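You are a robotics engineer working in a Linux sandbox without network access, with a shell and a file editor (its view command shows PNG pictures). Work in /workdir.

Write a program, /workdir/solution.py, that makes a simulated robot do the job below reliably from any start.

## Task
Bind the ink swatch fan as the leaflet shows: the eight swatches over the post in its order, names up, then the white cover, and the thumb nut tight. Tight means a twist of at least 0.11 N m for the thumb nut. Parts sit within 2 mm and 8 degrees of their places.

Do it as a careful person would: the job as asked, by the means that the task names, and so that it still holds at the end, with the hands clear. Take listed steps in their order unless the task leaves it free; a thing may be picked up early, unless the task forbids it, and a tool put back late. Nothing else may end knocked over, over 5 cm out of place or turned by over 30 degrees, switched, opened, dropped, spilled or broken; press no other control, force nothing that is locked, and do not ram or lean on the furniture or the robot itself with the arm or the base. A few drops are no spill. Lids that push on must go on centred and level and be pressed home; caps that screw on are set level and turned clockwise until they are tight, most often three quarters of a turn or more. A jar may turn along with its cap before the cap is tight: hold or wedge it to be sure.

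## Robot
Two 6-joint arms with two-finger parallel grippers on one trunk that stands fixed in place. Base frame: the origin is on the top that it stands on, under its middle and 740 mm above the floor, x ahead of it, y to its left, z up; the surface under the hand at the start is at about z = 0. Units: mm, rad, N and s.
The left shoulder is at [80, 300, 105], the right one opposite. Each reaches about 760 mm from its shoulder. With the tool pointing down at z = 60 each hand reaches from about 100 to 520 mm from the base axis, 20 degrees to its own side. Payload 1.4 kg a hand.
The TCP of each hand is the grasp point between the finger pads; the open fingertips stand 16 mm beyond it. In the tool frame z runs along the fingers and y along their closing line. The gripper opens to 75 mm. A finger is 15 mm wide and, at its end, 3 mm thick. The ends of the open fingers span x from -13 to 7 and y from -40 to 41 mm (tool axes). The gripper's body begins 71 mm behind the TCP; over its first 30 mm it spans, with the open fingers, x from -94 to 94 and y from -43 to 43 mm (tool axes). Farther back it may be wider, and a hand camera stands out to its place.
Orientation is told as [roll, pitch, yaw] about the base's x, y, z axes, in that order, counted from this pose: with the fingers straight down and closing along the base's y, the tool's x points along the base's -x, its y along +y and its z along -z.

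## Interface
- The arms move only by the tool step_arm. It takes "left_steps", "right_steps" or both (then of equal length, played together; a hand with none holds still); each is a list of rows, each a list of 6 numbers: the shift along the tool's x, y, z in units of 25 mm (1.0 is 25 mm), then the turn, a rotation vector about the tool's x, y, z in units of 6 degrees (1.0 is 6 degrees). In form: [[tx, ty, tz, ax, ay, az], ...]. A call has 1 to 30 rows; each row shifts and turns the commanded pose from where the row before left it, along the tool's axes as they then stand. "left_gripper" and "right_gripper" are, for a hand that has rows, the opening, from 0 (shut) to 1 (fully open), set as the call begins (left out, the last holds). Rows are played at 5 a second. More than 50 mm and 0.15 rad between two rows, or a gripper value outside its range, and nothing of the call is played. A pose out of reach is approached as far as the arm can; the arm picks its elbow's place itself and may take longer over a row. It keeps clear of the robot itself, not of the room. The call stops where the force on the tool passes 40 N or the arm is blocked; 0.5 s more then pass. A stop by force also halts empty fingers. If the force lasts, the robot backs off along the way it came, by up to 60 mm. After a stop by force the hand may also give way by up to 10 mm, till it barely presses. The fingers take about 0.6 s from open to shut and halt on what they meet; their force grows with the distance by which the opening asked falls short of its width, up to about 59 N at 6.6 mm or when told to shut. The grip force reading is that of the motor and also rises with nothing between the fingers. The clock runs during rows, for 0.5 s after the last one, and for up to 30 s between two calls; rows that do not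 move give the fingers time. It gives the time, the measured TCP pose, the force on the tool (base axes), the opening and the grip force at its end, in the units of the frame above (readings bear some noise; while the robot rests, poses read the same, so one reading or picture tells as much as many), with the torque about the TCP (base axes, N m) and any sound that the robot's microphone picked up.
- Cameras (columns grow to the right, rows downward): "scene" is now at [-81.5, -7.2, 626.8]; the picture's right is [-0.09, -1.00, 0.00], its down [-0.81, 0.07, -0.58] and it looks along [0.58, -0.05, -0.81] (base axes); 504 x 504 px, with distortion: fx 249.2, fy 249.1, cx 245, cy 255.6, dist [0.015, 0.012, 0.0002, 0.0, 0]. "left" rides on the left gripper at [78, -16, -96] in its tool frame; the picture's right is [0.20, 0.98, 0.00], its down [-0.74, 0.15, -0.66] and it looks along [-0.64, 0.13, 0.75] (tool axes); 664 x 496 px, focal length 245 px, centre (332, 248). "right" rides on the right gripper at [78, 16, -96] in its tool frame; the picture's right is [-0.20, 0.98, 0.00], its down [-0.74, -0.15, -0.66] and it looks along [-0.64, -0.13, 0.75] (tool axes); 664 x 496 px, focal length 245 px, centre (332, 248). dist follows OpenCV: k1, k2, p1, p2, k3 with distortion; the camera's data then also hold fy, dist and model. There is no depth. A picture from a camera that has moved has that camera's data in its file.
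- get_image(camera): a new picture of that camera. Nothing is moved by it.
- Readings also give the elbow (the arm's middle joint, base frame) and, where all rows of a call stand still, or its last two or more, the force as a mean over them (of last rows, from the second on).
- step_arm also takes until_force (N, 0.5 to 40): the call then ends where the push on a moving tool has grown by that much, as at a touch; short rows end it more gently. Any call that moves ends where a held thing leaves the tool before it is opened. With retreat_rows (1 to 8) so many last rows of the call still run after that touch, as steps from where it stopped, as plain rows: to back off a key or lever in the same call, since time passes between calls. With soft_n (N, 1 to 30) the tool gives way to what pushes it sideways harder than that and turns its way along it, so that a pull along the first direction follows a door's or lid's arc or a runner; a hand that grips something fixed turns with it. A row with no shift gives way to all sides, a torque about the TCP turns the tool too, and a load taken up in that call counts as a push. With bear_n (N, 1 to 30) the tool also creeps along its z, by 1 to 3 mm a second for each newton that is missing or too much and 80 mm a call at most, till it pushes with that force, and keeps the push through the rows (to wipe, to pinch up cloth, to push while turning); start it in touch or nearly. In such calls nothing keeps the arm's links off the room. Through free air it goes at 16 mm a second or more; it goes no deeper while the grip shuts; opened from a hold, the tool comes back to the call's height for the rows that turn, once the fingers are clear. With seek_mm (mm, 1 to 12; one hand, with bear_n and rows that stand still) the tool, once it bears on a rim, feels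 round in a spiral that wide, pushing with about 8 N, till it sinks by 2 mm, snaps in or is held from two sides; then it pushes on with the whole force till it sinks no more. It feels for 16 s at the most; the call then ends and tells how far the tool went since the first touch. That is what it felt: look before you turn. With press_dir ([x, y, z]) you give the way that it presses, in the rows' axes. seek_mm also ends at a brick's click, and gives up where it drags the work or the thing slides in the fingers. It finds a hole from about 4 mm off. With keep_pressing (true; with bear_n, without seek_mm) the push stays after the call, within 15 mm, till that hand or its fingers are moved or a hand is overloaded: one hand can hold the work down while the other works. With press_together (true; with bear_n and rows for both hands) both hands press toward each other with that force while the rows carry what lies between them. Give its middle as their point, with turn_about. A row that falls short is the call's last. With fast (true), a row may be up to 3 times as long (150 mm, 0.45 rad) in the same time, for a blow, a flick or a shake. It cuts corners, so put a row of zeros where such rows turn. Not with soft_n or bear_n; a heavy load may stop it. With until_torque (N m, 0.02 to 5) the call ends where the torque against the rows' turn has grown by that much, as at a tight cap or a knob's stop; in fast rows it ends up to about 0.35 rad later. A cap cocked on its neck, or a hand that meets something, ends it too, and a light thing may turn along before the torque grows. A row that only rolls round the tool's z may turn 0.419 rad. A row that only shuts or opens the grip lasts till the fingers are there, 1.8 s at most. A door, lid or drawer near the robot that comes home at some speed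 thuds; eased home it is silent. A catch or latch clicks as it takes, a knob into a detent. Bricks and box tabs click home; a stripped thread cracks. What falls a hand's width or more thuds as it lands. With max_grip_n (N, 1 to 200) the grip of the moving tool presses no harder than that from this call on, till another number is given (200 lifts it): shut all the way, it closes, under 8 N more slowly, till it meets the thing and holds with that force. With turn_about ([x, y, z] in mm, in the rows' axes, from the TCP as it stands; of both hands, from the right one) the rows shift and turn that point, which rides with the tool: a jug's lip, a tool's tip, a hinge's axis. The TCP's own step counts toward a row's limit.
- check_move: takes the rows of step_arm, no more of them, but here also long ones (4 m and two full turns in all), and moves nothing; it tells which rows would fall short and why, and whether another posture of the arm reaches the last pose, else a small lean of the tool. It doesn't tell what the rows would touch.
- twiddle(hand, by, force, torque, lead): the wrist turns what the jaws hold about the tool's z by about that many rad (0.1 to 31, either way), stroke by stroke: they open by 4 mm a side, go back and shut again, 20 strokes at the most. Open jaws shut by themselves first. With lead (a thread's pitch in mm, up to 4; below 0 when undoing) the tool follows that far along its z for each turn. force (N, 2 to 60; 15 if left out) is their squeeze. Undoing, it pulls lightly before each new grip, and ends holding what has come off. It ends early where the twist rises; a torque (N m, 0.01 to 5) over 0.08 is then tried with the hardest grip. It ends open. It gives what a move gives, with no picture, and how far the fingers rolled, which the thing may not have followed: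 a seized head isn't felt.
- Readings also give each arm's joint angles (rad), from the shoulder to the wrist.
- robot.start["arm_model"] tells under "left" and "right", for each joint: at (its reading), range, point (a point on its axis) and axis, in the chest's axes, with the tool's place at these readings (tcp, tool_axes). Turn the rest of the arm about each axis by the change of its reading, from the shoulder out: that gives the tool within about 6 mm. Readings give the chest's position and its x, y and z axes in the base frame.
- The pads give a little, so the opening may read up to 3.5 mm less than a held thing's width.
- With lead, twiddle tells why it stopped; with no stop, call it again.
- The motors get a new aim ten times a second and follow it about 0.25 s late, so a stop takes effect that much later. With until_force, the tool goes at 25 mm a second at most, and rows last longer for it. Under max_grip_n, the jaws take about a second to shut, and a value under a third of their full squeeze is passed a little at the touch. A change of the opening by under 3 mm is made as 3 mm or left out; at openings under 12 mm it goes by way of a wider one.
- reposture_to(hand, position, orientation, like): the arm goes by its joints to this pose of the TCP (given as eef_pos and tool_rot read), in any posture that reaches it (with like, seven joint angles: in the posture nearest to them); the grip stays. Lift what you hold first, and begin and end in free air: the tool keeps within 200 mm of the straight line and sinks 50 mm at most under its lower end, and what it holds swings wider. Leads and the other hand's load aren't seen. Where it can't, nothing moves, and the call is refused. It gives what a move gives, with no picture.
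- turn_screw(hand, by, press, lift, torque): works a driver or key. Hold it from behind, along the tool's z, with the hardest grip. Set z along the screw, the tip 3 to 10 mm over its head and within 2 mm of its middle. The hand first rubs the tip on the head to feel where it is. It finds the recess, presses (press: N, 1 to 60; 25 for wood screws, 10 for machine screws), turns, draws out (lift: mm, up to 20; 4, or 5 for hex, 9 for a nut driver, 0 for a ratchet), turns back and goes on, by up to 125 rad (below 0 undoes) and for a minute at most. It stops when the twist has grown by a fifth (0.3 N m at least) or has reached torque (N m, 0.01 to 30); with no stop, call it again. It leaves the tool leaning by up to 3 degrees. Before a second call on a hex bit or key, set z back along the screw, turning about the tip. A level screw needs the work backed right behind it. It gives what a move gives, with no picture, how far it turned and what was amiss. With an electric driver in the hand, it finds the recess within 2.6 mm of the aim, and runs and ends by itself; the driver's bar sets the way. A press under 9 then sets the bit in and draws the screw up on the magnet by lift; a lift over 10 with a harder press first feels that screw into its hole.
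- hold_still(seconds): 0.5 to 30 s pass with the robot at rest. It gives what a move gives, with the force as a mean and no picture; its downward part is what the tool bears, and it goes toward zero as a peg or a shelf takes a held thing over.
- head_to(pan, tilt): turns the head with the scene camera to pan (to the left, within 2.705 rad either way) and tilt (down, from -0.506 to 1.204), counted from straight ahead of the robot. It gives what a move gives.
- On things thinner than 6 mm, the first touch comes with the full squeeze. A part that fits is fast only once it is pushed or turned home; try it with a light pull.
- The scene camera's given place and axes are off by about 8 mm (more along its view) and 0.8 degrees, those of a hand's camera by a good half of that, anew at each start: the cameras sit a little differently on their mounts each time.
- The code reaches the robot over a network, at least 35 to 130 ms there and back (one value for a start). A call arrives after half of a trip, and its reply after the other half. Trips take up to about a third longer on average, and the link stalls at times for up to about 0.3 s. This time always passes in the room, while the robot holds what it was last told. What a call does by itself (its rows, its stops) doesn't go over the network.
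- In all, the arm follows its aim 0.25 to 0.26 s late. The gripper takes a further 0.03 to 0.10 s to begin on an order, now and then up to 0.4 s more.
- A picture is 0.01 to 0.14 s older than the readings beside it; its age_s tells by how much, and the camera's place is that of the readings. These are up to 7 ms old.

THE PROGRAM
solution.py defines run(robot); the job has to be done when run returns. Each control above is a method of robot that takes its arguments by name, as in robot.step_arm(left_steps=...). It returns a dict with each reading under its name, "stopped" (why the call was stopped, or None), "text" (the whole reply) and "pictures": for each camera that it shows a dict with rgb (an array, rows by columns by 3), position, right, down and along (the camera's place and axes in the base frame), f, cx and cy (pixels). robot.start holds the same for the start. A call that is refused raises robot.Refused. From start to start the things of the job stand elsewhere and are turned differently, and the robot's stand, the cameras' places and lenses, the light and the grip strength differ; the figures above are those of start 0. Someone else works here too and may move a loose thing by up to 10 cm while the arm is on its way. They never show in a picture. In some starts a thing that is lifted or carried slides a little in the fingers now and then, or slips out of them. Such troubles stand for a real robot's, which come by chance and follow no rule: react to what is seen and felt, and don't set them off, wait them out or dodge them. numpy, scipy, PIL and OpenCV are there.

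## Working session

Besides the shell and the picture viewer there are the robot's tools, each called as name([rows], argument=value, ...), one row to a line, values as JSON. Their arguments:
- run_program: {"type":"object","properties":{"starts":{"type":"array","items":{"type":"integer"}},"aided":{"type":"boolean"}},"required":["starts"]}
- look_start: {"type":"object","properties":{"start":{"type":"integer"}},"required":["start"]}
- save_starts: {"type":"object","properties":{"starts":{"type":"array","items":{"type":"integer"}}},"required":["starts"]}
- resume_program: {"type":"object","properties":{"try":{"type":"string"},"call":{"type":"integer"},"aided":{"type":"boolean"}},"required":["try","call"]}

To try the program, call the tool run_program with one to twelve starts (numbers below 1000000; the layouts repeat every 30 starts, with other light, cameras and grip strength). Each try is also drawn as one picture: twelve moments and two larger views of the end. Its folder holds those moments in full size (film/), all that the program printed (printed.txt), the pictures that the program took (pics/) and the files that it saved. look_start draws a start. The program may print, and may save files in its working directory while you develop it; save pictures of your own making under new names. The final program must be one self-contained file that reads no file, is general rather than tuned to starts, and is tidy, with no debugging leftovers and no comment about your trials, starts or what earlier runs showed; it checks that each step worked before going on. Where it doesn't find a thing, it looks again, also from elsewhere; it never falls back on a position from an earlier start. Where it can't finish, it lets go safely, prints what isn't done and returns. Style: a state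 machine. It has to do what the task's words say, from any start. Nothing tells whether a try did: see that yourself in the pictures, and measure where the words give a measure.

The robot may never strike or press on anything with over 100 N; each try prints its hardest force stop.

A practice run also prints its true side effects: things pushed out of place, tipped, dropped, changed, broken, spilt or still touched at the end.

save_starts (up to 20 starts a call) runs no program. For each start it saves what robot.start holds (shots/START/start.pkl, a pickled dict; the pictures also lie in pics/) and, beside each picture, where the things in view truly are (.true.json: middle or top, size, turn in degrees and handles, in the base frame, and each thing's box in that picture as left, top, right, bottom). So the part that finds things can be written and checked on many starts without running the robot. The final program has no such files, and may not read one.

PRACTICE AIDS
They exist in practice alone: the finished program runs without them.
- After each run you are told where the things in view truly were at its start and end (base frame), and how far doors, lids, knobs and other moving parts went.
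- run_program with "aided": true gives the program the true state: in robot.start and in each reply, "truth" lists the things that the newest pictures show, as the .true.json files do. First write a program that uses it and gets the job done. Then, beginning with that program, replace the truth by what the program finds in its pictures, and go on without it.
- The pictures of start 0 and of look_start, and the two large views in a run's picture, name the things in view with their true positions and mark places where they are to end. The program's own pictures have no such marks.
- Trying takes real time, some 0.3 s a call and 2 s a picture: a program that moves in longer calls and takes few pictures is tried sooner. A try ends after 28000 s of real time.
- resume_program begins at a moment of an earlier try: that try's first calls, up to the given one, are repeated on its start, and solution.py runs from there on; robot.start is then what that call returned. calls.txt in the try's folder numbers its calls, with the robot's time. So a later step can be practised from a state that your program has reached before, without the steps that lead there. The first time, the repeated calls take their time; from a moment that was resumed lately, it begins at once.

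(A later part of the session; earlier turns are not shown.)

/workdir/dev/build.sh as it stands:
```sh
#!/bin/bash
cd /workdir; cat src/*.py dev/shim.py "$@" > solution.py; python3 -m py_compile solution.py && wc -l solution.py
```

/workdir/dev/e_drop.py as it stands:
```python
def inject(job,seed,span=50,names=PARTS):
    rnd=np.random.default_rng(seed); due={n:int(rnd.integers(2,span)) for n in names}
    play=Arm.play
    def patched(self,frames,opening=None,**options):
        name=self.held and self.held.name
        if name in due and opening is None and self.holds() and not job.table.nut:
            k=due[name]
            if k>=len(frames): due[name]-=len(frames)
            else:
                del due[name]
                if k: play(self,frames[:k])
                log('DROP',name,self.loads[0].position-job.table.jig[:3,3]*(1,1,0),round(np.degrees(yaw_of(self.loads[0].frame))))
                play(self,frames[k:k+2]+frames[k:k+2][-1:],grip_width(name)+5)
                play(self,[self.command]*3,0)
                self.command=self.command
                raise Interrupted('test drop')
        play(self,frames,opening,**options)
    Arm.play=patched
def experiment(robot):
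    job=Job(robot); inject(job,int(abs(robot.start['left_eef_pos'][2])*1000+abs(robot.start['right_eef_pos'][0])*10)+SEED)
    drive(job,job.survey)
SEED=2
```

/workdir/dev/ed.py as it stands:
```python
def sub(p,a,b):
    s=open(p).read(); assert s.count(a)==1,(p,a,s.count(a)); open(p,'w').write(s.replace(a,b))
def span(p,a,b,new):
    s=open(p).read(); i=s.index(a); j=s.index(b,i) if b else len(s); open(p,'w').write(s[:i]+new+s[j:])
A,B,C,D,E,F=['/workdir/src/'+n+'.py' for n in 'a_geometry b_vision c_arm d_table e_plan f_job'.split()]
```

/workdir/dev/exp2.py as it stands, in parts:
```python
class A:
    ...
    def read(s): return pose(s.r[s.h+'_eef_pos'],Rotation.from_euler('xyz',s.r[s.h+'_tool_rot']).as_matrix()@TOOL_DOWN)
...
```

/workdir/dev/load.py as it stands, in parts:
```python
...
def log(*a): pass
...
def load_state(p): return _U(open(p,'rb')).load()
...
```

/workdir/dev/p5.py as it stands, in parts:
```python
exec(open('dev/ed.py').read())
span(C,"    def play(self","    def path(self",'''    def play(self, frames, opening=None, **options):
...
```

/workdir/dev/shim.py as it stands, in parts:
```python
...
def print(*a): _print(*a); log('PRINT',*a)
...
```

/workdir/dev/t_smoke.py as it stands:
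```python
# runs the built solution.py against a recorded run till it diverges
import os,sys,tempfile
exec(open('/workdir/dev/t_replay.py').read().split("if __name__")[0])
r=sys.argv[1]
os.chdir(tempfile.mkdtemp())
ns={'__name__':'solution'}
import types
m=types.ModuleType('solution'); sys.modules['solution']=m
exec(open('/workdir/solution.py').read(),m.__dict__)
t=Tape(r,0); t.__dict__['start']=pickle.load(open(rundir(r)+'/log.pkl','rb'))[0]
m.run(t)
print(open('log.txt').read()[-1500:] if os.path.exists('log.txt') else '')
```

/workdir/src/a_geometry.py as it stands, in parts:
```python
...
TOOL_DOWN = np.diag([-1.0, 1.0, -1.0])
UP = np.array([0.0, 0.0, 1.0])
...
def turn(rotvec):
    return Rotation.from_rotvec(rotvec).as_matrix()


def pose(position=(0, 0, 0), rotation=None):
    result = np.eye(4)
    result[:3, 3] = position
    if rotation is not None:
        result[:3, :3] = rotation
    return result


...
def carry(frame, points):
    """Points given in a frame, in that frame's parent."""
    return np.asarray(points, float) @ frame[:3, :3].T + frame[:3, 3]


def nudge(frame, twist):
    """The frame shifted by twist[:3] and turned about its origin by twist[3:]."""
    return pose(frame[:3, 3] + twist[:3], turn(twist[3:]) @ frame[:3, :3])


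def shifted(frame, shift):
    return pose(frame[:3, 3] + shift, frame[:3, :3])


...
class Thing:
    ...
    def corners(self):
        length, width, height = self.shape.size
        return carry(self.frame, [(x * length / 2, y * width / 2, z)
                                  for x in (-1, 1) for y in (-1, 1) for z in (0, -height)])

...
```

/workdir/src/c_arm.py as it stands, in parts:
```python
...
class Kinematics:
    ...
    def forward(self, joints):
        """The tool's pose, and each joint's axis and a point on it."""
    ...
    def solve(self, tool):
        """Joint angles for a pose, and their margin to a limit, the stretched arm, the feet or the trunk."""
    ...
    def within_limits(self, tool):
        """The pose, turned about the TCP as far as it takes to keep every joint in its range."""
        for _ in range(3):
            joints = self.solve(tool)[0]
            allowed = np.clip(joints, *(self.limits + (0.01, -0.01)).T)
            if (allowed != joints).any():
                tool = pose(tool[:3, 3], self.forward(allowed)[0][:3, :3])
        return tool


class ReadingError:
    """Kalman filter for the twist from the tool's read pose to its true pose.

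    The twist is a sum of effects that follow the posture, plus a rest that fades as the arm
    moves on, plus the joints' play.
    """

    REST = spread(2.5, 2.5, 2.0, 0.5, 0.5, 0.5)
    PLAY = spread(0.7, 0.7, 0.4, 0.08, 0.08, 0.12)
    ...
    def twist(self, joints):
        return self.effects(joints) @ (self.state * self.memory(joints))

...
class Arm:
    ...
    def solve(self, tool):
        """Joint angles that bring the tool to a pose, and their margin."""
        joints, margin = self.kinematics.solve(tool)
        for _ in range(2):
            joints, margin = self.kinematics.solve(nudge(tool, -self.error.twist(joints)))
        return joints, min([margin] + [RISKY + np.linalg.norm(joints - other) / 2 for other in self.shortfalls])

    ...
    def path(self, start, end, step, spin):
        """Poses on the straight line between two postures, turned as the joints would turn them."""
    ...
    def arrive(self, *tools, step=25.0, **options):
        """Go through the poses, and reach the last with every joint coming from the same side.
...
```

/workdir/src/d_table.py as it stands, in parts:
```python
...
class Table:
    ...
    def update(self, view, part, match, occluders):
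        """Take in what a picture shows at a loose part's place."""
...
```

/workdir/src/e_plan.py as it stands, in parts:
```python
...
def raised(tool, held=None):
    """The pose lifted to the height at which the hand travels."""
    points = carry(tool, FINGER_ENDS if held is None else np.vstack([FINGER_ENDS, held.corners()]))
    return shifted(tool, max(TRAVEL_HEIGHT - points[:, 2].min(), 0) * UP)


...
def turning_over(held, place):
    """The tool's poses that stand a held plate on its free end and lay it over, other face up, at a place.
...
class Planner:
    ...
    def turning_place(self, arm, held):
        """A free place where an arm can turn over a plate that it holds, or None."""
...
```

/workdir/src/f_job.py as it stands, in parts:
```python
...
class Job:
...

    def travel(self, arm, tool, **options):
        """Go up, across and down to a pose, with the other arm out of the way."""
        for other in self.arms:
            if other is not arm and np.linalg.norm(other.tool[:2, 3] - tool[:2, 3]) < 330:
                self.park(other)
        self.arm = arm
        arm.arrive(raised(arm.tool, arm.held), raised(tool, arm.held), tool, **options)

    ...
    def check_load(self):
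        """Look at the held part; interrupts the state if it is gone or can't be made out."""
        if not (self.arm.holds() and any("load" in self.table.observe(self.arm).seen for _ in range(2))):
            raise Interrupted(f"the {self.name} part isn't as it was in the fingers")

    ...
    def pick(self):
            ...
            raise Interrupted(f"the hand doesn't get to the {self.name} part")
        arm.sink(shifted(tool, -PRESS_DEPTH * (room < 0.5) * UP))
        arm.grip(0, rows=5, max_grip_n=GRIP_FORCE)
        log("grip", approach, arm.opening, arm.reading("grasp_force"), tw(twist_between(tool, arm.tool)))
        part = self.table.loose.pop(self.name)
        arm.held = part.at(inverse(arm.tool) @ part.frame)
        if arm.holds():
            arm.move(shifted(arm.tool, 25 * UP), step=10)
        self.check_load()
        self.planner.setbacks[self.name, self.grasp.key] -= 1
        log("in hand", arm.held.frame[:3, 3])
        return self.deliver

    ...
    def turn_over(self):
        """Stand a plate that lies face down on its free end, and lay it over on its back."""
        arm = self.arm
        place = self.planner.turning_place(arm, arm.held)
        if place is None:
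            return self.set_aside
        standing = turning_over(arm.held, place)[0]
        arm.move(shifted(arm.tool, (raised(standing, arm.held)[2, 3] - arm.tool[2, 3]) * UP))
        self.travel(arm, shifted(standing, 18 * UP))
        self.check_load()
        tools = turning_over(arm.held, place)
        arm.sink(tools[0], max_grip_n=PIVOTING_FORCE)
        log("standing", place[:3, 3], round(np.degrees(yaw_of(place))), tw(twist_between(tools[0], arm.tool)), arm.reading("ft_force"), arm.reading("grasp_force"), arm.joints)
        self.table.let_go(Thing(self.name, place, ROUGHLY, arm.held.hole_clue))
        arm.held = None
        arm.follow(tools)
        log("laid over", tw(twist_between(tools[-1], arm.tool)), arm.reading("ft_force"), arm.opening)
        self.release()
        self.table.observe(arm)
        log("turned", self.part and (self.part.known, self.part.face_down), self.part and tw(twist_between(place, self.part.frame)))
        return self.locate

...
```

```bash
cd /workdir; cat > dev/p6.py <<'EOF'
exec(open('dev/ed.py').read())
span(C,"        for _ in range(3):\n            joints = self.solve(tool)[0]\n            allowed","class ReadingError",'''        for _ in range(30):
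            joints = self.solve(tool)[0]
            excess = joints - np.clip(joints, *(self.limits + (0.01, -0.01)).T)
            if not excess.any():
                break
            tool = pose(tool[:3, 3], self.forward(joints - 0.01 * np.sign(excess))[0][:3, :3])
        return tool


''')
sub(F,'''    def travel(self, arm, tool, **options):
        """Go up, across and down to a pose, with the other arm out of the way."""''','''    def travel(self, arm, tool, via=(), **options):
        """Go up, across and down to a pose, with the other arm out of the way."""''')
sub(F,"arm.arrive(raised(arm.tool, arm.held), raised(tool, arm.held), tool, **options)","arm.arrive(*[raised(point, arm.held) for point in (arm.tool, *via, tool)], tool, **options)")
span(F,"        standing = turning_over(arm.held, place)[0]","        self.check_load()\n        tools =",'''        standing = shifted(turning_over(arm.held, place)[0], 18 * UP)
        self.travel(arm, standing, via=arm.path(arm.joints, arm.solve(standing)[0], 90, 0.3))
''')
EOF
python3 dev/p6.py; cat > dev/x40.py <<'EOF'
exec(open('dev/load.py').read())
class R:
    def step_arm(s,**k):
        rows=np.array([v for kk,v in k.items() if 'steps' in kk][0]); print('  rows',len(rows),(np.linalg.norm(rows[:,:3],axis=1)*25).max().round(1),np.radians(np.linalg.norm(rows[:,3:],axis=1)*6).max().round(3))
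        for r in rows: s.cmd=s.cmd@pose(r[:3]*25,turn(np.radians(6)*r[3:])); s.log.append(s.cmd)
        rep=dict(s.arm.reply); rep.update({s.arm.side+'_eef_pos':s.cmd[:3,3],s.arm.side+'_tool_rot':Rotation.from_matrix(s.cmd[:3,:3]@TOOL_DOWN.T).as_euler('xyz'),'stopped':None,'text':''}); return rep
for p in sorted(glob.glob('runs/029_start*/s/*_turn_over.pkl')):
    if 'start2/' in p and int(os.path.basename(p)[:3])>75: continue
    j=load_state(p); arm=j.arm; K=arm.kinematics; r=R(); r.arm=arm; r.cmd=arm.command; r.log=[]; arm.robot=r; j.arms=[arm]
    place=j.planner.turning_place(arm,arm.held); standing=shifted(turning_over(arm.held,place)[0],18*UP)
    j.travel(arm,standing,via=arm.path(arm.joints,arm.solve(standing)[0],90,0.3))
    low=[carry(nudge(f,arm.error.twist(K.solve(f)[0])),arm.held.corners())[:,2].min() for f in r.log]
    print(p[5:],np.abs(r.cmd-arm.command).max().round(1),min(K.solve(f)[1] for f in r.log).round(2),np.round(low)[::2].astype(int))
EOF
python3 dev/x40.py | grep -v rows | cut -c1-200; python3 dev/x40.py | grep rows | sort -k4 -n | tail -2
```

```text
029_start1/s/021_turn_over.pkl 0.0 0.15 [59 71 66 66 66 66 66 66 66 65 65 65 65 64 65 64 65 65 26 16 10  9]
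029_start1/s/056_turn_over.pkl 0.0 0.2 [52 68 68 67 67 67 67 67 66 66 66 65 65 65 65 66 52 39 22 18]
029_start1/s/109_turn_over.pkl 0.0 0.17 [58 71 68 66 66 65 65 65 64 65 63 64 63 64 65 38 26 18 17]
029_start1/s/127_turn_over.pkl 0.0 0.01 [48 65 65 64 64 63 63 62 62 61 60 60 59 59 58 59 58 58 57 58 57 57 37 16  4  2]
029_start10/s/021_turn_over.pkl 0.0 0.05 [71 68 67 67 66 66 66 65 66 65 66 65 65 65 65 64 65 65 23 15 10  9]
029_start10/s/040_turn_over.pkl 0.0 0.01 [48 68 67 67 67 67 67 68 69 68 68 68 68 68 68 67 67 67 66 66 66 66 65 66 47 27 13 10]
029_start10/s/094_turn_over.pkl 0.0 0.2 [60 71 67 67 66 67 66 66 66 65 65 65 65 66 53 40 22 19]
029_start10/s/111_turn_over.pkl 0.0 0.01 [50 68 66 66 66 65 65 64 64 63 63 63 62 62 62 62 62 61 61 61 61 62 19 12  7  6]
029_start11/s/038_turn_over.pkl 0.0 0.14 [52 67 68 67 67 67 67 67 67 67 66 67 66 66 66 66 65 66 65 65 65 65 65 22 15 11 10]
029_start11/s/077_turn_over.pkl 0.0 0.15 [60 72 67 67 67 66 66 66 66 65 65 65 65 65 65 65 52 39 22 18]
029_start11/s/097_turn_over.pkl 0.0 0.15 [53 68 68 67 67 67 67 67 66 66 66 66 66 65 65 65 65 65 65 65 66 65 43 22 12 10]
029_start17/s/021_turn_over.pkl 0.0 0.13 [71 70 67 67 67 67 66 66 67 65 65 66 67 66 66 53 41 23 18]
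029_start17/s/042_turn_over.pkl 0.0 0.19 [53 67 66 68 67 67 67 67 67 67 67 66 67 66 67 66 67 66 67 66 66 46 27 13 10]
029_start17/s/097_turn_over.pkl 0.0 0.01 [59 71 66 66 66 66 66 65 65 66 66 67 66 65 64 63 64 64 64 22 15 10 10]
029_start17/s/115_turn_over.pkl 0.0 0.01 [47 67 66 66 66 66 66 67 68 67 66 63 62 60 60 62 65 64 40 17 12 11]
029_start18/s/021_turn_over.pkl 0.0 0.04 [58 71 66 65 65 65 64 64 64 64 64 64 63 63 63 63 63 63 63 64 37 26 18 17]
029_start18/s/044_turn_over.pkl 0.0 0.01 [53 67 67 67 67 67 69 68 68 68 69 70 69 67 68 67 67 67 68 40 29 22 21]
029_start18/s/115_turn_over.pkl 0.0 0.02 [53 69 68 68 67 67 66 66 66 65 65 65 64 65 51 37 22 19]
029_start18/s/135_turn_over.pkl 0.0 0.07 [54 68 68 68 68 68 69 68 68 68 68 68 67 67 68 67 67 67 67 40 29 22 21]
029_start2/s/021_turn_over.pkl 0.0 0.18 [59 70 67 66 66 66 66 66 66 65 66 65 66 66 43 22 18]
029_start2/s/038_turn_over.pkl 0.0 0.17 [51 66 66 66 66 66 67 66 66 66 66 66 66 65 66 65 65 65 65 53 41 22 17]
029_start2/s/074_turn_over.pkl 0.0 0.16 [59 69 66 66 66 67 66 66 67 66 66 67 67 42 29 20 19]
  rows 30 14.3 0.107
  rows 14 23.5 0.109
```

```bash
cd /workdir; sed -i 's/SEED=2/SEED=3/' dev/e_drop.py; dev/build.sh dev/e_drop.py; cp -r src dev/src_030; python3 dev/t_smoke.py 029_start17 2>&1 | tail -5 | cut -c1-200
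```

```text
2188 solution.py
  File "<string>", line 2109, in f
  File "<string>", line 9, in f
Diverged: 14: step_arm
```

run_program(starts=[92,93,96,108,119,91,95,98,101,105,114,118])

```text
start 92: the program ran to its end; ended at 1247 s after 627 calls; force stops 0; side effects: none; picture: runs/030_start92/film.png
truly, at the start (base frame, mm): red swatch middle [252.0, 135.0, 20.0], turned 0.0 degrees; orange swatch middle [388.0, 135.0, 20.0], turned -180.0 degrees; yellow swatch middle [388.0, -185.0, 20.0], turned 0.0 degrees; green swatch middle [252.0, 275.0, 20.0], turned 0.0 degrees; blue swatch middle [252.0, -115.0, 20.0], turned -180.0 degrees; purple swatch middle [388.0, 275.0, 20.0], turned -180.0 degrees; brown swatch middle [388.0, -115.0, 20.0], turned 0.0 degrees; grey swatch middle [252.0, 205.0, 20.0], turned -180.0 degrees; fan front cover middle [388.0, 205.0, 21.0], turned 0.0 degrees; thumb nut middle [413.0, -233.0, 17.0], turned 114.0 degrees; fan back cover middle [320.0, 10.0, 32.0], turned -90.0 degrees; beige project board middle [320.0, 10.0, 23.0], turned -90.0 degrees; leaflet middle [580.0, 10.0, 133.0], turned -90.0 degrees; green t-shirt middle [521.0, 698.0, 34.0], its own corners (two of the hem, then the upper outer ends) [[489.0, 687.0, 13.0], [515.0, 680.0, 5.0], [579.0, 612.0, 5.0], [494.0, 798.0, 6.0]], the middle of its top edge [565.0, 715.0, 6.0], 21% lying open; shirt basket middle [520.0, 700.0, 43.0], turned -90.0 degrees
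truly, at the end (base frame, mm): red swatch middle [320.0, 10.0, 21.0], turned -91.0 degrees; orange swatch middle [320.0, 10.0, 23.0], turned -90.0 degrees; yellow swatch middle [320.0, 10.0, 25.0], turned -90.0 degrees; green swatch middle [320.0, 10.0, 27.0], turned -90.0 degrees; purple swatch middle [320.0, 11.0, 31.0], turned -90.0 degrees; brown swatch middle [320.0, 11.0, 33.0], turned -90.0 degrees; grey swatch middle [320.0, 11.0, 35.0], turned -90.0 degrees; fan front cover middle [320.0, 11.0, 37.0], turned -90.0 degrees; thumb nut middle [320.0, 55.0, 45.0], turned -104.0 degrees; folded red t-shirt middle [95.0, 705.0, 31.0], turned -89.0 degrees; folded red t-shirt middle [105.0, 709.0, 10.0], turned -91.0 degrees; green t-shirt middle [521.0, 698.0, 34.0], its own corners (two of the hem, then the upper outer ends) [[489.0, 687.0, 13.0], [515.0, 680.0, 5.0], [579.0, 612.0, 5.0], [494.0, 798.0, 6.0]], the middle of its top edge [565.0, 715.0, 6.0], 21% lying open; shirt basket middle [520.0, 700.0, 43.0], turned -90.0 degrees
thread: test drop
thread: test drop
lay_out: test drop
thread: test drop
thread: test drop
pick: stopped in row 4 (left hand): the held thing left the tool; the commanded pose is now the measured one
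pick: test drop
thread: test drop
thread: test drop
thread: test drop
lay_out: test drop
The fan is bound and its nut is tight.
real 2176 cpu 103

start 93: the program ran to its end; ended at 1045 s after 559 calls; force stops 0; side effects: none; picture: runs/030_start93/film.png
truly, at the start (base frame, mm): red swatch middle [252.0, 185.0, 20.0], turned 0.0 degrees; orange swatch middle [388.0, 185.0, 20.0], turned -180.0 degrees; yellow swatch middle [388.0, -135.0, 20.0], turned 0.0 degrees; green swatch middle [252.0, 325.0, 20.0], turned 0.0 degrees; blue swatch middle [252.0, -65.0, 20.0], turned -180.0 degrees; purple swatch middle [388.0, 325.0, 20.0], turned -180.0 degrees; brown swatch middle [388.0, -65.0, 20.0], turned 0.0 degrees; grey swatch middle [252.0, 255.0, 20.0], turned -180.0 degrees; fan front cover middle [388.0, 255.0, 21.0], turned 0.0 degrees; thumb nut middle [338.0, -221.0, 17.0], turned 64.0 degrees; fan back cover middle [320.0, 60.0, 32.0], turned -90.0 degrees; beige project board middle [320.0, 60.0, 23.0], turned -90.0 degrees; leaflet middle [581.0, 75.0, 133.0], turned -89.0 degrees
truly, at the end (base frame, mm): red swatch middle [320.0, 60.0, 21.0], turned -90.0 degrees; blue swatch middle [320.0, 60.0, 29.0], turned -90.0 degrees; grey swatch middle [320.0, 61.0, 35.0], turned -90.0 degrees; fan front cover middle [320.0, 60.0, 37.0], turned -90.0 degrees; thumb nut middle [320.0, 105.0, 45.0], turned -160.0 degrees; folded red t-shirt middle [95.0, 755.0, 31.0], turned -89.0 degrees; folded red t-shirt middle [105.0, 759.0, 10.0], turned -91.0 degrees; beige project board middle [320.0, 60.0, 23.0], turned -90.0 degrees; green t-shirt middle [521.0, 748.0, 34.0], its own corners (two of the hem, then the upper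 outer ends) [[489.0, 737.0, 13.0], [515.0, 730.0, 5.0], [579.0, 662.0, 5.0], [494.0, 848.0, 6.0]], the middle of its top edge [565.0, 765.0, 6.0], 21% lying open; shirt basket middle [520.0, 750.0, 43.0], turned -90.0 degrees
thread: test drop
thread: test drop
thread: test drop
lay_out: test drop
pick: test drop
lay_out: test drop
thread: test drop
lay_out: test drop
thread: test drop
lay_out: test drop
The fan is bound and its nut is tight.
real 1848 cpu 88

start 96: the program ran to its end; ended at 581 s after 265 calls; force stops 0; side effects: none; picture: runs/030_start96/film.png
truly, at the start (base frame, mm): red swatch middle [302.0, 135.0, 20.0], turned 0.0 degrees; orange swatch middle [438.0, 135.0, 20.0], turned -180.0 degrees; yellow swatch middle [438.0, -185.0, 20.0], turned 0.0 degrees; green swatch middle [302.0, 275.0, 20.0], turned 0.0 degrees; blue swatch middle [302.0, -115.0, 20.0], turned -180.0 degrees; purple swatch middle [438.0, 275.0, 20.0], turned -180.0 degrees; brown swatch middle [438.0, -115.0, 20.0], turned 0.0 degrees; grey swatch middle [302.0, 205.0, 20.0], turned -180.0 degrees; fan front cover middle [438.0, 205.0, 21.0], turned 0.0 degrees; thumb nut middle [301.0, -27.0, 17.0], turned 52.0 degrees; fan back cover middle [370.0, 10.0, 32.0], turned -90.0 degrees; beige project board middle [370.0, 10.0, 23.0], turned -90.0 degrees; leaflet middle [633.0, 37.0, 133.0], turned -90.0 degrees; green t-shirt middle [571.0, 698.0, 34.0], its own corners (two of the hem, then the upper outer ends) [[539.0, 687.0, 13.0], [565.0, 680.0, 5.0], [629.0, 612.0, 5.0], [544.0, 798.0, 6.0]], the middle of its top edge [615.0, 715.0, 6.0], 21% lying open
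truly, at the end (base frame, mm): red swatch middle [370.0, 10.0, 21.0], turned -90.0 degrees; orange swatch middle [400.0, 76.0, 29.0], turned 135.0 degrees; yellow swatch middle [438.0, -185.0, 20.0], turned 0.0 degrees; green swatch middle [302.0, 275.0, 20.0], turned 0.0 degrees; blue swatch middle [302.0, -115.0, 20.0], turned -180.0 degrees; purple swatch middle [438.0, 275.0, 20.0], turned -180.0 degrees; brown swatch middle [438.0, -115.0, 20.0], turned 0.0 degrees; grey swatch middle [302.0, 205.0, 20.0], turned -180.0 degrees; fan front cover middle [438.0, 205.0, 21.0], turned 0.0 degrees; thumb nut middle [301.0, -27.0, 17.0], turned 52.0 degrees; folded red t-shirt middle [145.0, 705.0, 31.0], turned -89.0 degrees; folded red t-shirt middle [155.0, 709.0, 10.0], turned -91.0 degrees; green t-shirt middle [571.0, 698.0, 34.0], its own corners (two of the hem, then the upper outer ends) [[539.0, 687.0, 13.0], [565.0, 680.0, 5.0], [629.0, 612.0, 5.0], [544.0, 798.0, 6.0]], the middle of its top edge [615.0, 715.0, 6.0], 21% lying open; shirt basket middle [570.0, 700.0, 43.0], turned -90.0 degrees
thread: test drop
lay_out: test drop
pick: the orange part isn't as it was in the fingers
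Not done: these parts are not on the post: orange, yellow, green, blue, purple, brown, grey, cover, nut
real 653 cpu 75

start 108: the program ran to its end; ended at 1093 s after 558 calls; force stops 0; side effects: none; picture: runs/030_start108/film.png
truly, at the start (base frame, mm): red swatch middle [302.0, 85.0, 20.0], turned 0.0 degrees; orange swatch middle [438.0, 85.0, 20.0], turned -180.0 degrees; yellow swatch middle [438.0, -235.0, 20.0], turned 0.0 degrees; green swatch middle [302.0, 225.0, 20.0], turned 0.0 degrees; blue swatch middle [302.0, -165.0, 20.0], turned -180.0 degrees; purple swatch middle [438.0, 225.0, 20.0], turned -180.0 degrees; brown swatch middle [438.0, -165.0, 20.0], turned 0.0 degrees; grey swatch middle [302.0, 155.0, 20.0], turned -180.0 degrees; fan front cover middle [438.0, 155.0, 21.0], turned 0.0 degrees; thumb nut middle [493.0, -286.0, 17.0], turned 135.0 degrees; fan back cover middle [370.0, -40.0, 32.0], turned -90.0 degrees; beige project board middle [370.0, -40.0, 23.0], turned -90.0 degrees; leaflet middle [625.0, -55.0, 133.0], turned -89.0 degrees; green t-shirt middle [571.0, 648.0, 34.0], its own corners (two of the hem, then the upper outer ends) [[539.0, 637.0, 13.0], [565.0, 630.0, 5.0], [629.0, 562.0, 5.0], [544.0, 748.0, 6.0]], the middle of its top edge [615.0, 665.0, 6.0], 21% lying open; shirt basket middle [570.0, 650.0, 43.0], turned -90.0 degrees; folded red t-shirt middle [145.0, 655.0, 31.0], turned -89.0 degrees
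truly, at the end (base frame, mm): red swatch middle [370.0, -40.0, 21.0], turned -90.0 degrees; yellow swatch middle [370.0, -40.0, 25.0], turned -90.0 degrees; blue swatch middle [370.0, -40.0, 29.0], turned -90.0 degrees; purple swatch middle [370.0, -40.0, 31.0], turned -90.0 degrees; brown swatch middle [370.0, -40.0, 33.0], turned -90.0 degrees; grey swatch middle [370.0, -40.0, 35.0], turned -90.0 degrees; fan front cover middle [370.0, -40.0, 37.0], turned -90.0 degrees; thumb nut middle [370.0, 5.0, 45.0], turned 122.0 degrees; folded red t-shirt middle [145.0, 655.0, 31.0], turned -89.0 degrees; folded red t-shirt middle [155.0, 659.0, 10.0], turned -91.0 degrees; green t-shirt middle [571.0, 648.0, 34.0], its own corners (two of the hem, then the upper outer ends) [[539.0, 637.0, 13.0], [565.0, 630.0, 5.0], [629.0, 562.0, 5.0], [544.0, 748.0, 6.0]], the middle of its top edge [615.0, 665.0, 6.0], 21% lying open; shirt basket middle [570.0, 650.0, 43.0], turned -90.0 degrees
thread: test drop
lay_out: test drop
pick: test drop
thread: test drop
lay_out: test drop
lay_out: test drop
pick: test drop
lay_out: test drop
thread: test drop
lay_out: test drop
turn_nut: the left hand fell short of its pose
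The fan is bound and its nut is tight.
real 1891 cpu 83

start 119: the program ran to its end; ended at 1109 s after 590 calls; force stops 0; side effects: none; picture: runs/030_start119/film.png
truly, at the start (base frame, mm): red swatch middle [202.0, 185.0, 20.0], turned 0.0 degrees; orange swatch middle [338.0, 185.0, 20.0], turned -180.0 degrees; yellow swatch middle [338.0, -135.0, 20.0], turned 0.0 degrees; green swatch middle [202.0, 325.0, 20.0], turned 0.0 degrees; blue swatch middle [202.0, -65.0, 20.0], turned -180.0 degrees; purple swatch middle [338.0, 325.0, 20.0], turned -180.0 degrees; brown swatch middle [338.0, -65.0, 20.0], turned 0.0 degrees; grey swatch middle [202.0, 255.0, 20.0], turned -180.0 degrees; fan front cover middle [338.0, 255.0, 21.0], turned 0.0 degrees; thumb nut middle [200.0, 28.0, 17.0], turned 144.0 degrees; leaflet middle [525.0, 80.0, 133.0], turned -89.0 degrees; fan back cover middle [270.0, 60.0, 32.0], turned -90.0 degrees; beige project board middle [270.0, 60.0, 23.0], turned -90.0 degrees
truly, at the end (base frame, mm): red swatch middle [270.0, 61.0, 21.0], turned -90.0 degrees; green swatch middle [269.0, 61.0, 27.0], turned -91.0 degrees; brown swatch middle [269.0, 60.0, 33.0], turned -91.0 degrees; fan front cover middle [269.0, 61.0, 37.0], turned -90.0 degrees; thumb nut middle [270.0, 105.0, 45.0], turned 50.0 degrees; fan back cover middle [270.0, 60.0, 32.0], turned -90.0 degrees; green t-shirt middle [471.0, 748.0, 34.0], its own corners (two of the hem, then the upper outer ends) [[439.0, 737.0, 13.0], [465.0, 730.0, 5.0], [529.0, 662.0, 5.0], [444.0, 848.0, 6.0]], the middle of its top edge [515.0, 765.0, 6.0], 21% lying open; beige project board middle [270.0, 60.0, 23.0], turned -90.0 degrees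; shirt basket middle [470.0, 750.0, 43.0], turned -90.0 degrees; folded red t-shirt middle [45.0, 755.0, 31.0], turned -89.0 degrees; folded red t-shirt middle [55.0, 759.0, 10.0], turned -91.0 degrees; leaflet middle [525.0, 80.0, 133.0], turned -89.0 degrees
lay_out: test drop
lay_out: test drop
pick: the hand doesn't get to the yellow part
thread: test drop
thread: test drop
thread: test drop
pick: test drop
thread: test drop
lay_out: test drop
thread: test drop
thread: test drop
The fan is bound and its nut is tight.
real 1904 cpu 90

start 91: the program ran to its end; ended at 1204 s after 612 calls; force stops 0; side effects: none; picture: runs/030_start91/film.png
truly, at the start (base frame, mm): red swatch middle [202.0, 85.0, 20.0], turned 0.0 degrees; orange swatch middle [338.0, 85.0, 20.0], turned -180.0 degrees; yellow swatch middle [338.0, -235.0, 20.0], turned 0.0 degrees; green swatch middle [202.0, 225.0, 20.0], turned 0.0 degrees; blue swatch middle [202.0, -165.0, 20.0], turned -180.0 degrees; purple swatch middle [338.0, 225.0, 20.0], turned -180.0 degrees; brown swatch middle [338.0, -165.0, 20.0], turned 0.0 degrees; grey swatch middle [202.0, 155.0, 20.0], turned -180.0 degrees; fan front cover middle [338.0, 155.0, 21.0], turned 0.0 degrees; thumb nut middle [315.0, -317.0, 17.0], turned -15.0 degrees; leaflet middle [522.0, -28.0, 133.0], turned -90.0 degrees; fan back cover middle [270.0, -40.0, 32.0], turned -90.0 degrees; beige project board middle [270.0, -40.0, 23.0], turned -90.0 degrees; green t-shirt middle [471.0, 648.0, 34.0], its own corners (two of the hem, then the upper outer ends) [[439.0, 637.0, 13.0], [465.0, 630.0, 5.0], [529.0, 562.0, 5.0], [444.0, 748.0, 6.0]], the middle of its top edge [515.0, 665.0, 6.0], 21% lying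 open; shirt basket middle [470.0, 650.0, 43.0], turned -90.0 degrees
truly, at the end (base frame, mm): red swatch middle [270.0, -40.0, 21.0], turned -90.0 degrees; orange swatch middle [269.0, -40.0, 23.0], turned -90.0 degrees; green swatch middle [269.0, -40.0, 27.0], turned -90.0 degrees; blue swatch middle [270.0, -40.0, 29.0], turned -90.0 degrees; purple swatch middle [270.0, -40.0, 31.0], turned -90.0 degrees; brown swatch middle [269.0, -40.0, 33.0], turned -90.0 degrees; grey swatch middle [270.0, -40.0, 35.0], turned -90.0 degrees; fan front cover middle [269.0, -40.0, 37.0], turned -90.0 degrees; thumb nut middle [270.0, 5.0, 45.0], turned -25.0 degrees; green t-shirt middle [471.0, 648.0, 34.0], its own corners (two of the hem, then the upper outer ends) [[439.0, 637.0, 13.0], [465.0, 630.0, 5.0], [529.0, 562.0, 5.0], [444.0, 748.0, 6.0]], the middle of its top edge [515.0, 665.0, 6.0], 21% lying open; shirt basket middle [470.0, 650.0, 43.0], turned -90.0 degrees; folded red t-shirt middle [45.0, 655.0, 31.0], turned -89.0 degrees; folded red t-shirt middle [55.0, 659.0, 10.0], turned -91.0 degrees; fan back cover middle [270.0, -40.0, 32.0], turned -90.0 degrees; beige project board middle [270.0, -40.0, 23.0], turned -90.0 degrees
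lower: test drop
pick: test drop
lay_out: test drop
pick: test drop
lay_out: test drop
lay_out: test drop
lay_out: test drop
lay_out: test drop
pick: the grey part isn't as it was in the fingers
recover: stopped in row 3 (right hand): the held thing left the tool; the commanded pose is now the measured one
thread: test drop
thread: test drop
The fan is bound and its nut is tight.
real 2171 cpu 94

start 95: the program ran to its end; ended at 1078 s after 593 calls; force stops 0; side effects: none; picture: runs/030_start95/film.png
truly, at the start (base frame, mm): red swatch middle [202.0, 185.0, 20.0], turned 0.0 degrees; orange swatch middle [338.0, 185.0, 20.0], turned -180.0 degrees; yellow swatch middle [338.0, -135.0, 20.0], turned 0.0 degrees; green swatch middle [202.0, 325.0, 20.0], turned 0.0 degrees; blue swatch middle [202.0, -65.0, 20.0], turned -180.0 degrees; purple swatch middle [338.0, 325.0, 20.0], turned -180.0 degrees; brown swatch middle [338.0, -65.0, 20.0], turned 0.0 degrees; grey swatch middle [202.0, 255.0, 20.0], turned -180.0 degrees; fan front cover middle [338.0, 255.0, 21.0], turned 0.0 degrees; thumb nut middle [238.0, -202.0, 17.0], turned -1.0 degrees; leaflet middle [530.0, 60.0, 133.0], turned -90.0 degrees; fan back cover middle [270.0, 60.0, 32.0], turned -90.0 degrees; beige project board middle [270.0, 60.0, 23.0], turned -90.0 degrees
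truly, at the end (base frame, mm): red swatch middle [269.0, 60.0, 21.0], turned -90.0 degrees; orange swatch middle [269.0, 60.0, 23.0], turned -90.0 degrees; blue swatch middle [269.0, 61.0, 29.0], turned -90.0 degrees; purple swatch middle [269.0, 61.0, 31.0], turned -90.0 degrees; brown swatch middle [270.0, 61.0, 33.0], turned -90.0 degrees; grey swatch middle [269.0, 61.0, 35.0], turned -90.0 degrees; fan front cover middle [269.0, 61.0, 37.0], turned -90.0 degrees; thumb nut middle [270.0, 105.0, 45.0], turned 162.0 degrees; green t-shirt middle [471.0, 748.0, 34.0], its own corners (two of the hem, then the upper outer ends) [[439.0, 737.0, 13.0], [465.0, 730.0, 5.0], [529.0, 662.0, 5.0], [444.0, 848.0, 6.0]], the middle of its top edge [515.0, 765.0, 6.0], 21% lying open; shirt basket middle [470.0, 750.0, 43.0], turned -90.0 degrees; fan back cover middle [270.0, 60.0, 32.0], turned -90.0 degrees; beige project board middle [270.0, 60.0, 23.0], turned -90.0 degrees; folded red t-shirt middle [45.0, 755.0, 31.0], turned -89.0 degrees; folded red t-shirt middle [55.0, 759.0, 10.0], turned -91.0 degrees
lay_out: test drop
pick: the red part isn't as it was in the fingers
thread: test drop
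thread: test drop
lay_out: test drop
lay_out: test drop
lay_out: test drop
thread: test drop
thread: test drop
thread: test drop
lay_out: test drop
The fan is bound and its nut is tight.
real 1842 cpu 98

start 98: the program ran to its end; ended at 312 s after 154 calls; force stops 0; side effects: none; picture: runs/030_start98/film.png
truly, at the start (base frame, mm): red swatch middle [202.0, 135.0, 20.0], turned 0.0 degrees; orange swatch middle [338.0, 135.0, 20.0], turned -180.0 degrees; yellow swatch middle [338.0, -185.0, 20.0], turned 0.0 degrees; green swatch middle [202.0, 275.0, 20.0], turned 0.0 degrees; blue swatch middle [202.0, -115.0, 20.0], turned -180.0 degrees; purple swatch middle [338.0, 275.0, 20.0], turned -180.0 degrees; brown swatch middle [338.0, -115.0, 20.0], turned 0.0 degrees; grey swatch middle [202.0, 205.0, 20.0], turned -180.0 degrees; fan front cover middle [338.0, 205.0, 21.0], turned 0.0 degrees; thumb nut middle [384.0, -261.0, 17.0], turned -170.0 degrees; leaflet middle [529.0, 21.0, 133.0], turned -89.0 degrees; fan back cover middle [270.0, 10.0, 32.0], turned -90.0 degrees; beige project board middle [270.0, 10.0, 23.0], turned -90.0 degrees; green t-shirt middle [471.0, 698.0, 34.0], its own corners (two of the hem, then the upper outer ends) [[439.0, 687.0, 13.0], [465.0, 680.0, 5.0], [529.0, 612.0, 5.0], [444.0, 798.0, 6.0]], the middle of its top edge [515.0, 715.0, 6.0], 21% lying open; shirt basket middle [470.0, 700.0, 43.0], turned -90.0 degrees
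truly, at the end (base frame, mm): red swatch middle [270.0, 11.0, 21.0], turned -91.0 degrees; orange swatch middle [191.0, 9.0, 11.0], turned -90.0 degrees; yellow swatch middle [338.0, -185.0, 20.0], turned 0.0 degrees; green swatch middle [202.0, 275.0, 20.0], turned 0.0 degrees; blue swatch middle [202.0, -115.0, 20.0], turned -180.0 degrees; purple swatch middle [338.0, 275.0, 20.0], turned -180.0 degrees; brown swatch middle [338.0, -115.0, 20.0], turned 0.0 degrees; grey swatch middle [202.0, 205.0, 20.0], turned -180.0 degrees; fan front cover middle [338.0, 205.0, 21.0], turned 0.0 degrees; thumb nut middle [384.0, -261.0, 17.0], turned -169.0 degrees; green t-shirt middle [471.0, 698.0, 34.0], its own corners (two of the hem, then the upper outer ends) [[439.0, 687.0, 13.0], [465.0, 680.0, 5.0], [529.0, 612.0, 5.0], [444.0, 798.0, 6.0]], the middle of its top edge [515.0, 715.0, 6.0], 21% lying open; shirt basket middle [470.0, 700.0, 43.0], turned -90.0 degrees; folded red t-shirt middle [45.0, 705.0, 31.0], turned -89.0 degrees; folded red t-shirt middle [55.0, 709.0, 10.0], turned -91.0 degrees
thread: test drop
lay_out: test drop
pick: the orange part isn't as it was in the fingers
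pick: the orange part isn't as it was in the fingers
pick: the orange part isn't as it was in the fingers
pick: the orange part isn't as it was in the fingers
lay_out: stopped in row 1 (right hand): the held thing left the tool; the commanded pose is now the measured one
Not done: these parts are not on the post: orange, yellow, green, blue, purple, brown, grey, cover, nut
real 392 cpu 41

start 101: the program ran to its end; ended at 722 s after 321 calls; force stops 0; side effects: none; picture: runs/030_start101/film.png
truly, at the start (base frame, mm): red swatch middle [202.0, 35.0, 20.0], turned 0.0 degrees; orange swatch middle [338.0, 35.0, 20.0], turned -180.0 degrees; yellow swatch middle [338.0, -285.0, 20.0], turned 0.0 degrees; green swatch middle [202.0, 175.0, 20.0], turned 0.0 degrees; blue swatch middle [202.0, -215.0, 20.0], turned -180.0 degrees; purple swatch middle [338.0, 175.0, 20.0], turned -180.0 degrees; brown swatch middle [338.0, -215.0, 20.0], turned 0.0 degrees; grey swatch middle [202.0, 105.0, 20.0], turned -180.0 degrees; fan front cover middle [338.0, 105.0, 21.0], turned 0.0 degrees; thumb nut middle [378.0, -371.0, 17.0], turned -152.0 degrees; leaflet middle [528.0, -78.0, 133.0], turned -90.0 degrees; fan back cover middle [270.0, -90.0, 32.0], turned -90.0 degrees; beige project board middle [270.0, -90.0, 23.0], turned -90.0 degrees; green t-shirt middle [471.0, 598.0, 34.0], its own corners (two of the hem, then the upper outer ends) [[439.0, 587.0, 13.0], [465.0, 580.0, 5.0], [529.0, 512.0, 5.0], [444.0, 698.0, 6.0]], the middle of its top edge [515.0, 615.0, 6.0], 21% lying open; shirt basket middle [470.0, 600.0, 43.0], turned -90.0 degrees
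truly, at the end (base frame, mm): yellow swatch middle [271.0, -91.0, 25.0], turned -90.0 degrees; green swatch middle [237.0, -52.0, 29.0], turned -90.0 degrees; blue swatch middle [202.0, -215.0, 20.0], turned -180.0 degrees; purple swatch middle [338.0, 175.0, 20.0], turned -180.0 degrees; brown swatch middle [338.0, -215.0, 20.0], turned 0.0 degrees; grey swatch middle [202.0, 105.0, 20.0], turned -180.0 degrees; fan front cover middle [338.0, 105.0, 21.0], turned 0.0 degrees; thumb nut middle [378.0, -371.0, 17.0], turned -152.0 degrees; green t-shirt middle [471.0, 598.0, 34.0], its own corners (two of the hem, then the upper outer ends) [[439.0, 587.0, 13.0], [465.0, 580.0, 5.0], [529.0, 512.0, 5.0], [444.0, 698.0, 6.0]], the middle of its top edge [515.0, 615.0, 6.0], 21% lying open; shirt basket middle [470.0, 600.0, 43.0], turned -90.0 degrees; folded red t-shirt middle [45.0, 605.0, 31.0], turned -89.0 degrees; folded red t-shirt middle [55.0, 609.0, 10.0], turned -91.0 degrees; beige project board middle [270.0, -90.0, 23.0], turned -90.0 degrees
thread: test drop
thread: test drop
lay_out: test drop
thread: test drop
pick: the green part isn't as it was in the fingers
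pick: the green part isn't as it was in the fingers
Not done: these parts are not on the post: green, blue, purple, brown, grey, cover, nut
real 870 cpu 78

start 105: the program ran to its end; ended at 1093 s after 601 calls; force stops 0; side effects: none; picture: runs/030_start105/film.png
truly, at the start (base frame, mm): red swatch middle [252.0, 185.0, 20.0], turned 0.0 degrees; orange swatch middle [388.0, 185.0, 20.0], turned 180.0 degrees; yellow swatch middle [388.0, -135.0, 20.0], turned 0.0 degrees; green swatch middle [252.0, 325.0, 20.0], turned 0.0 degrees; blue swatch middle [252.0, -65.0, 20.0], turned 180.0 degrees; purple swatch middle [388.0, 325.0, 20.0], turned 180.0 degrees; brown swatch middle [388.0, -65.0, 20.0], turned 0.0 degrees; grey swatch middle [252.0, 255.0, 20.0], turned 180.0 degrees; fan front cover middle [388.0, 255.0, 21.0], turned 0.0 degrees; thumb nut middle [468.0, -182.0, 11.0], turned -52.0 degrees; fan back cover middle [320.0, 60.0, 32.0], turned -90.0 degrees; beige project board middle [320.0, 60.0, 23.0], turned -90.0 degrees; leaflet middle [580.0, 60.0, 133.0], turned -90.0 degrees
truly, at the end (base frame, mm): red swatch middle [319.0, 61.0, 21.0], turned -90.0 degrees; green swatch middle [319.0, 60.0, 27.0], turned -90.0 degrees; fan front cover middle [319.0, 61.0, 37.0], turned -90.0 degrees; thumb nut middle [320.0, 105.0, 45.0], turned 100.0 degrees; beige project board middle [320.0, 60.0, 23.0], turned -90.0 degrees; folded red t-shirt middle [95.0, 755.0, 31.0], turned -89.0 degrees; folded red t-shirt middle [105.0, 759.0, 10.0], turned -91.0 degrees; green t-shirt middle [521.0, 748.0, 34.0], its own corners (two of the hem, then the upper outer ends) [[489.0, 737.0, 13.0], [515.0, 730.0, 5.0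], [579.0, 662.0, 5.0], [494.0, 848.0, 6.0]], the middle of its top edge [565.0, 765.0, 6.0], 21% lying open; shirt basket middle [520.0, 750.0, 43.0], turned -90.0 degrees
thread: test drop
lay_out: test drop
pick: test drop
lay_out: test drop
lay_out: test drop
lay_out: test drop
thread: test drop
lay_out: test drop
thread: test drop
thread: test drop
The fan is bound and its nut is tight.
real 1920 cpu 96

start 114: the program ran to its end; ended at 878 s after 421 calls; force stops 0; side effects: none; picture: runs/030_start114/film.png
truly, at the start (base frame, mm): red swatch middle [202.0, 185.0, 20.0], turned 0.0 degrees; orange swatch middle [338.0, 185.0, 20.0], turned -180.0 degrees; yellow swatch middle [338.0, -135.0, 20.0], turned 0.0 degrees; green swatch middle [202.0, 325.0, 20.0], turned 0.0 degrees; blue swatch middle [202.0, -65.0, 20.0], turned -180.0 degrees; purple swatch middle [338.0, 325.0, 20.0], turned -180.0 degrees; brown swatch middle [338.0, -65.0, 20.0], turned 0.0 degrees; grey swatch middle [202.0, 255.0, 20.0], turned -180.0 degrees; fan front cover middle [338.0, 255.0, 21.0], turned 0.0 degrees; thumb nut middle [179.0, -220.0, 17.0], turned 149.0 degrees; leaflet middle [532.0, 77.0, 133.0], turned -92.0 degrees; fan back cover middle [270.0, 60.0, 32.0], turned -90.0 degrees; beige project board middle [270.0, 60.0, 23.0], turned -90.0 degrees
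truly, at the end (base frame, mm): orange swatch middle [269.0, 96.0, 26.0], turned -90.0 degrees; yellow swatch middle [269.0, 57.0, 26.0], turned -90.0 degrees; purple swatch middle [270.0, 59.0, 32.0], turned -90.0 degrees; grey swatch middle [269.0, 60.0, 36.0], turned -90.0 degrees; fan front cover middle [270.0, 59.0, 38.0], turned -90.0 degrees; thumb nut middle [179.0, -220.0, 17.0], turned 149.0 degrees; fan back cover middle [269.0, 96.0, 35.0], turned -90.0 degrees; green t-shirt middle [471.0, 748.0, 34.0], its own corners (two of the hem, then the upper outer ends) [[439.0, 737.0, 13.0], [465.0, 730.0, 5.0], [529.0, 662.0, 5.0], [444.0, 848.0, 6.0]], the middle of its top edge [515.0, 765.0, 6.0], 21% lying open; shirt basket middle [470.0, 750.0, 43.0], turned -90.0 degrees; beige project board middle [270.0, 60.0, 23.0], turned -90.0 degrees; folded red t-shirt middle [55.0, 759.0, 10.0], turned -91.0 degrees; leaflet middle [532.0, 77.0, 133.0], turned -92.0 degrees
thread: test drop
pick: the red part isn't as it was in the fingers
lay_out: test drop
thread: test drop
lay_out: test drop
thread: test drop
lay_out: test drop
thread: test drop
lay_out: test drop
thread: test drop
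Not done: these parts are not on the post: nut
real 1145 cpu 97

start 118: the program ran to its end; ended at 1041 s after 555 calls; force stops 0; side effects: none; picture: runs/030_start118/film.png
truly, at the start (base frame, mm): red swatch middle [302.0, 185.0, 20.0], turned 0.0 degrees; orange swatch middle [438.0, 185.0, 20.0], turned -180.0 degrees; yellow swatch middle [438.0, -135.0, 20.0], turned 0.0 degrees; green swatch middle [302.0, 325.0, 20.0], turned 0.0 degrees; blue swatch middle [302.0, -65.0, 20.0], turned -180.0 degrees; purple swatch middle [438.0, 325.0, 20.0], turned -180.0 degrees; brown swatch middle [438.0, -65.0, 20.0], turned 0.0 degrees; grey swatch middle [302.0, 255.0, 20.0], turned -180.0 degrees; fan front cover middle [438.0, 255.0, 21.0], turned 0.0 degrees; thumb nut middle [303.0, 42.0, 17.0], turned 31.0 degrees; fan back cover middle [370.0, 60.0, 32.0], turned -90.0 degrees; beige project board middle [370.0, 60.0, 23.0], turned -90.0 degrees; leaflet middle [630.0, 68.0, 133.0], turned -92.0 degrees
truly, at the end (base frame, mm): red swatch middle [370.0, 60.0, 21.0], turned -90.0 degrees; orange swatch middle [370.0, 59.0, 23.0], turned -90.0 degrees; yellow swatch middle [370.0, 59.0, 25.0], turned -91.0 degrees; green swatch middle [370.0, 60.0, 27.0], turned -91.0 degrees; blue swatch middle [370.0, 59.0, 29.0], turned -90.0 degrees; purple swatch middle [370.0, 59.0, 30.0], turned -89.0 degrees; brown swatch middle [370.0, 60.0, 32.0], turned -90.0 degrees; grey swatch middle [371.0, 59.0, 34.0], turned -90.0 degrees; fan front cover middle [369.0, 59.0, 37.0], turned -90.0 degrees; thumb nut middle [291.0, 65.0, 17.0], turned -106.0 degrees; folded red t-shirt middle [145.0, 755.0, 31.0], turned -89.0 degrees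; folded red t-shirt middle [155.0, 759.0, 10.0], turned -91.0 degrees; fan back cover middle [370.0, 60.0, 32.0], turned -90.0 degrees; beige project board middle [370.0, 60.0, 23.0], turned -90.0 degrees
thread: test drop
lay_out: test drop
pick: test drop
thread: test drop
lay_out: test drop
pick: test drop
thread: test drop
lay_out: test drop
thread: test drop
thread: stopped in row 1 (left hand): the held thing left the tool; the commanded pose is now the measured one
Not done: these parts are not on the post: nut
real 1468 cpu 105
```

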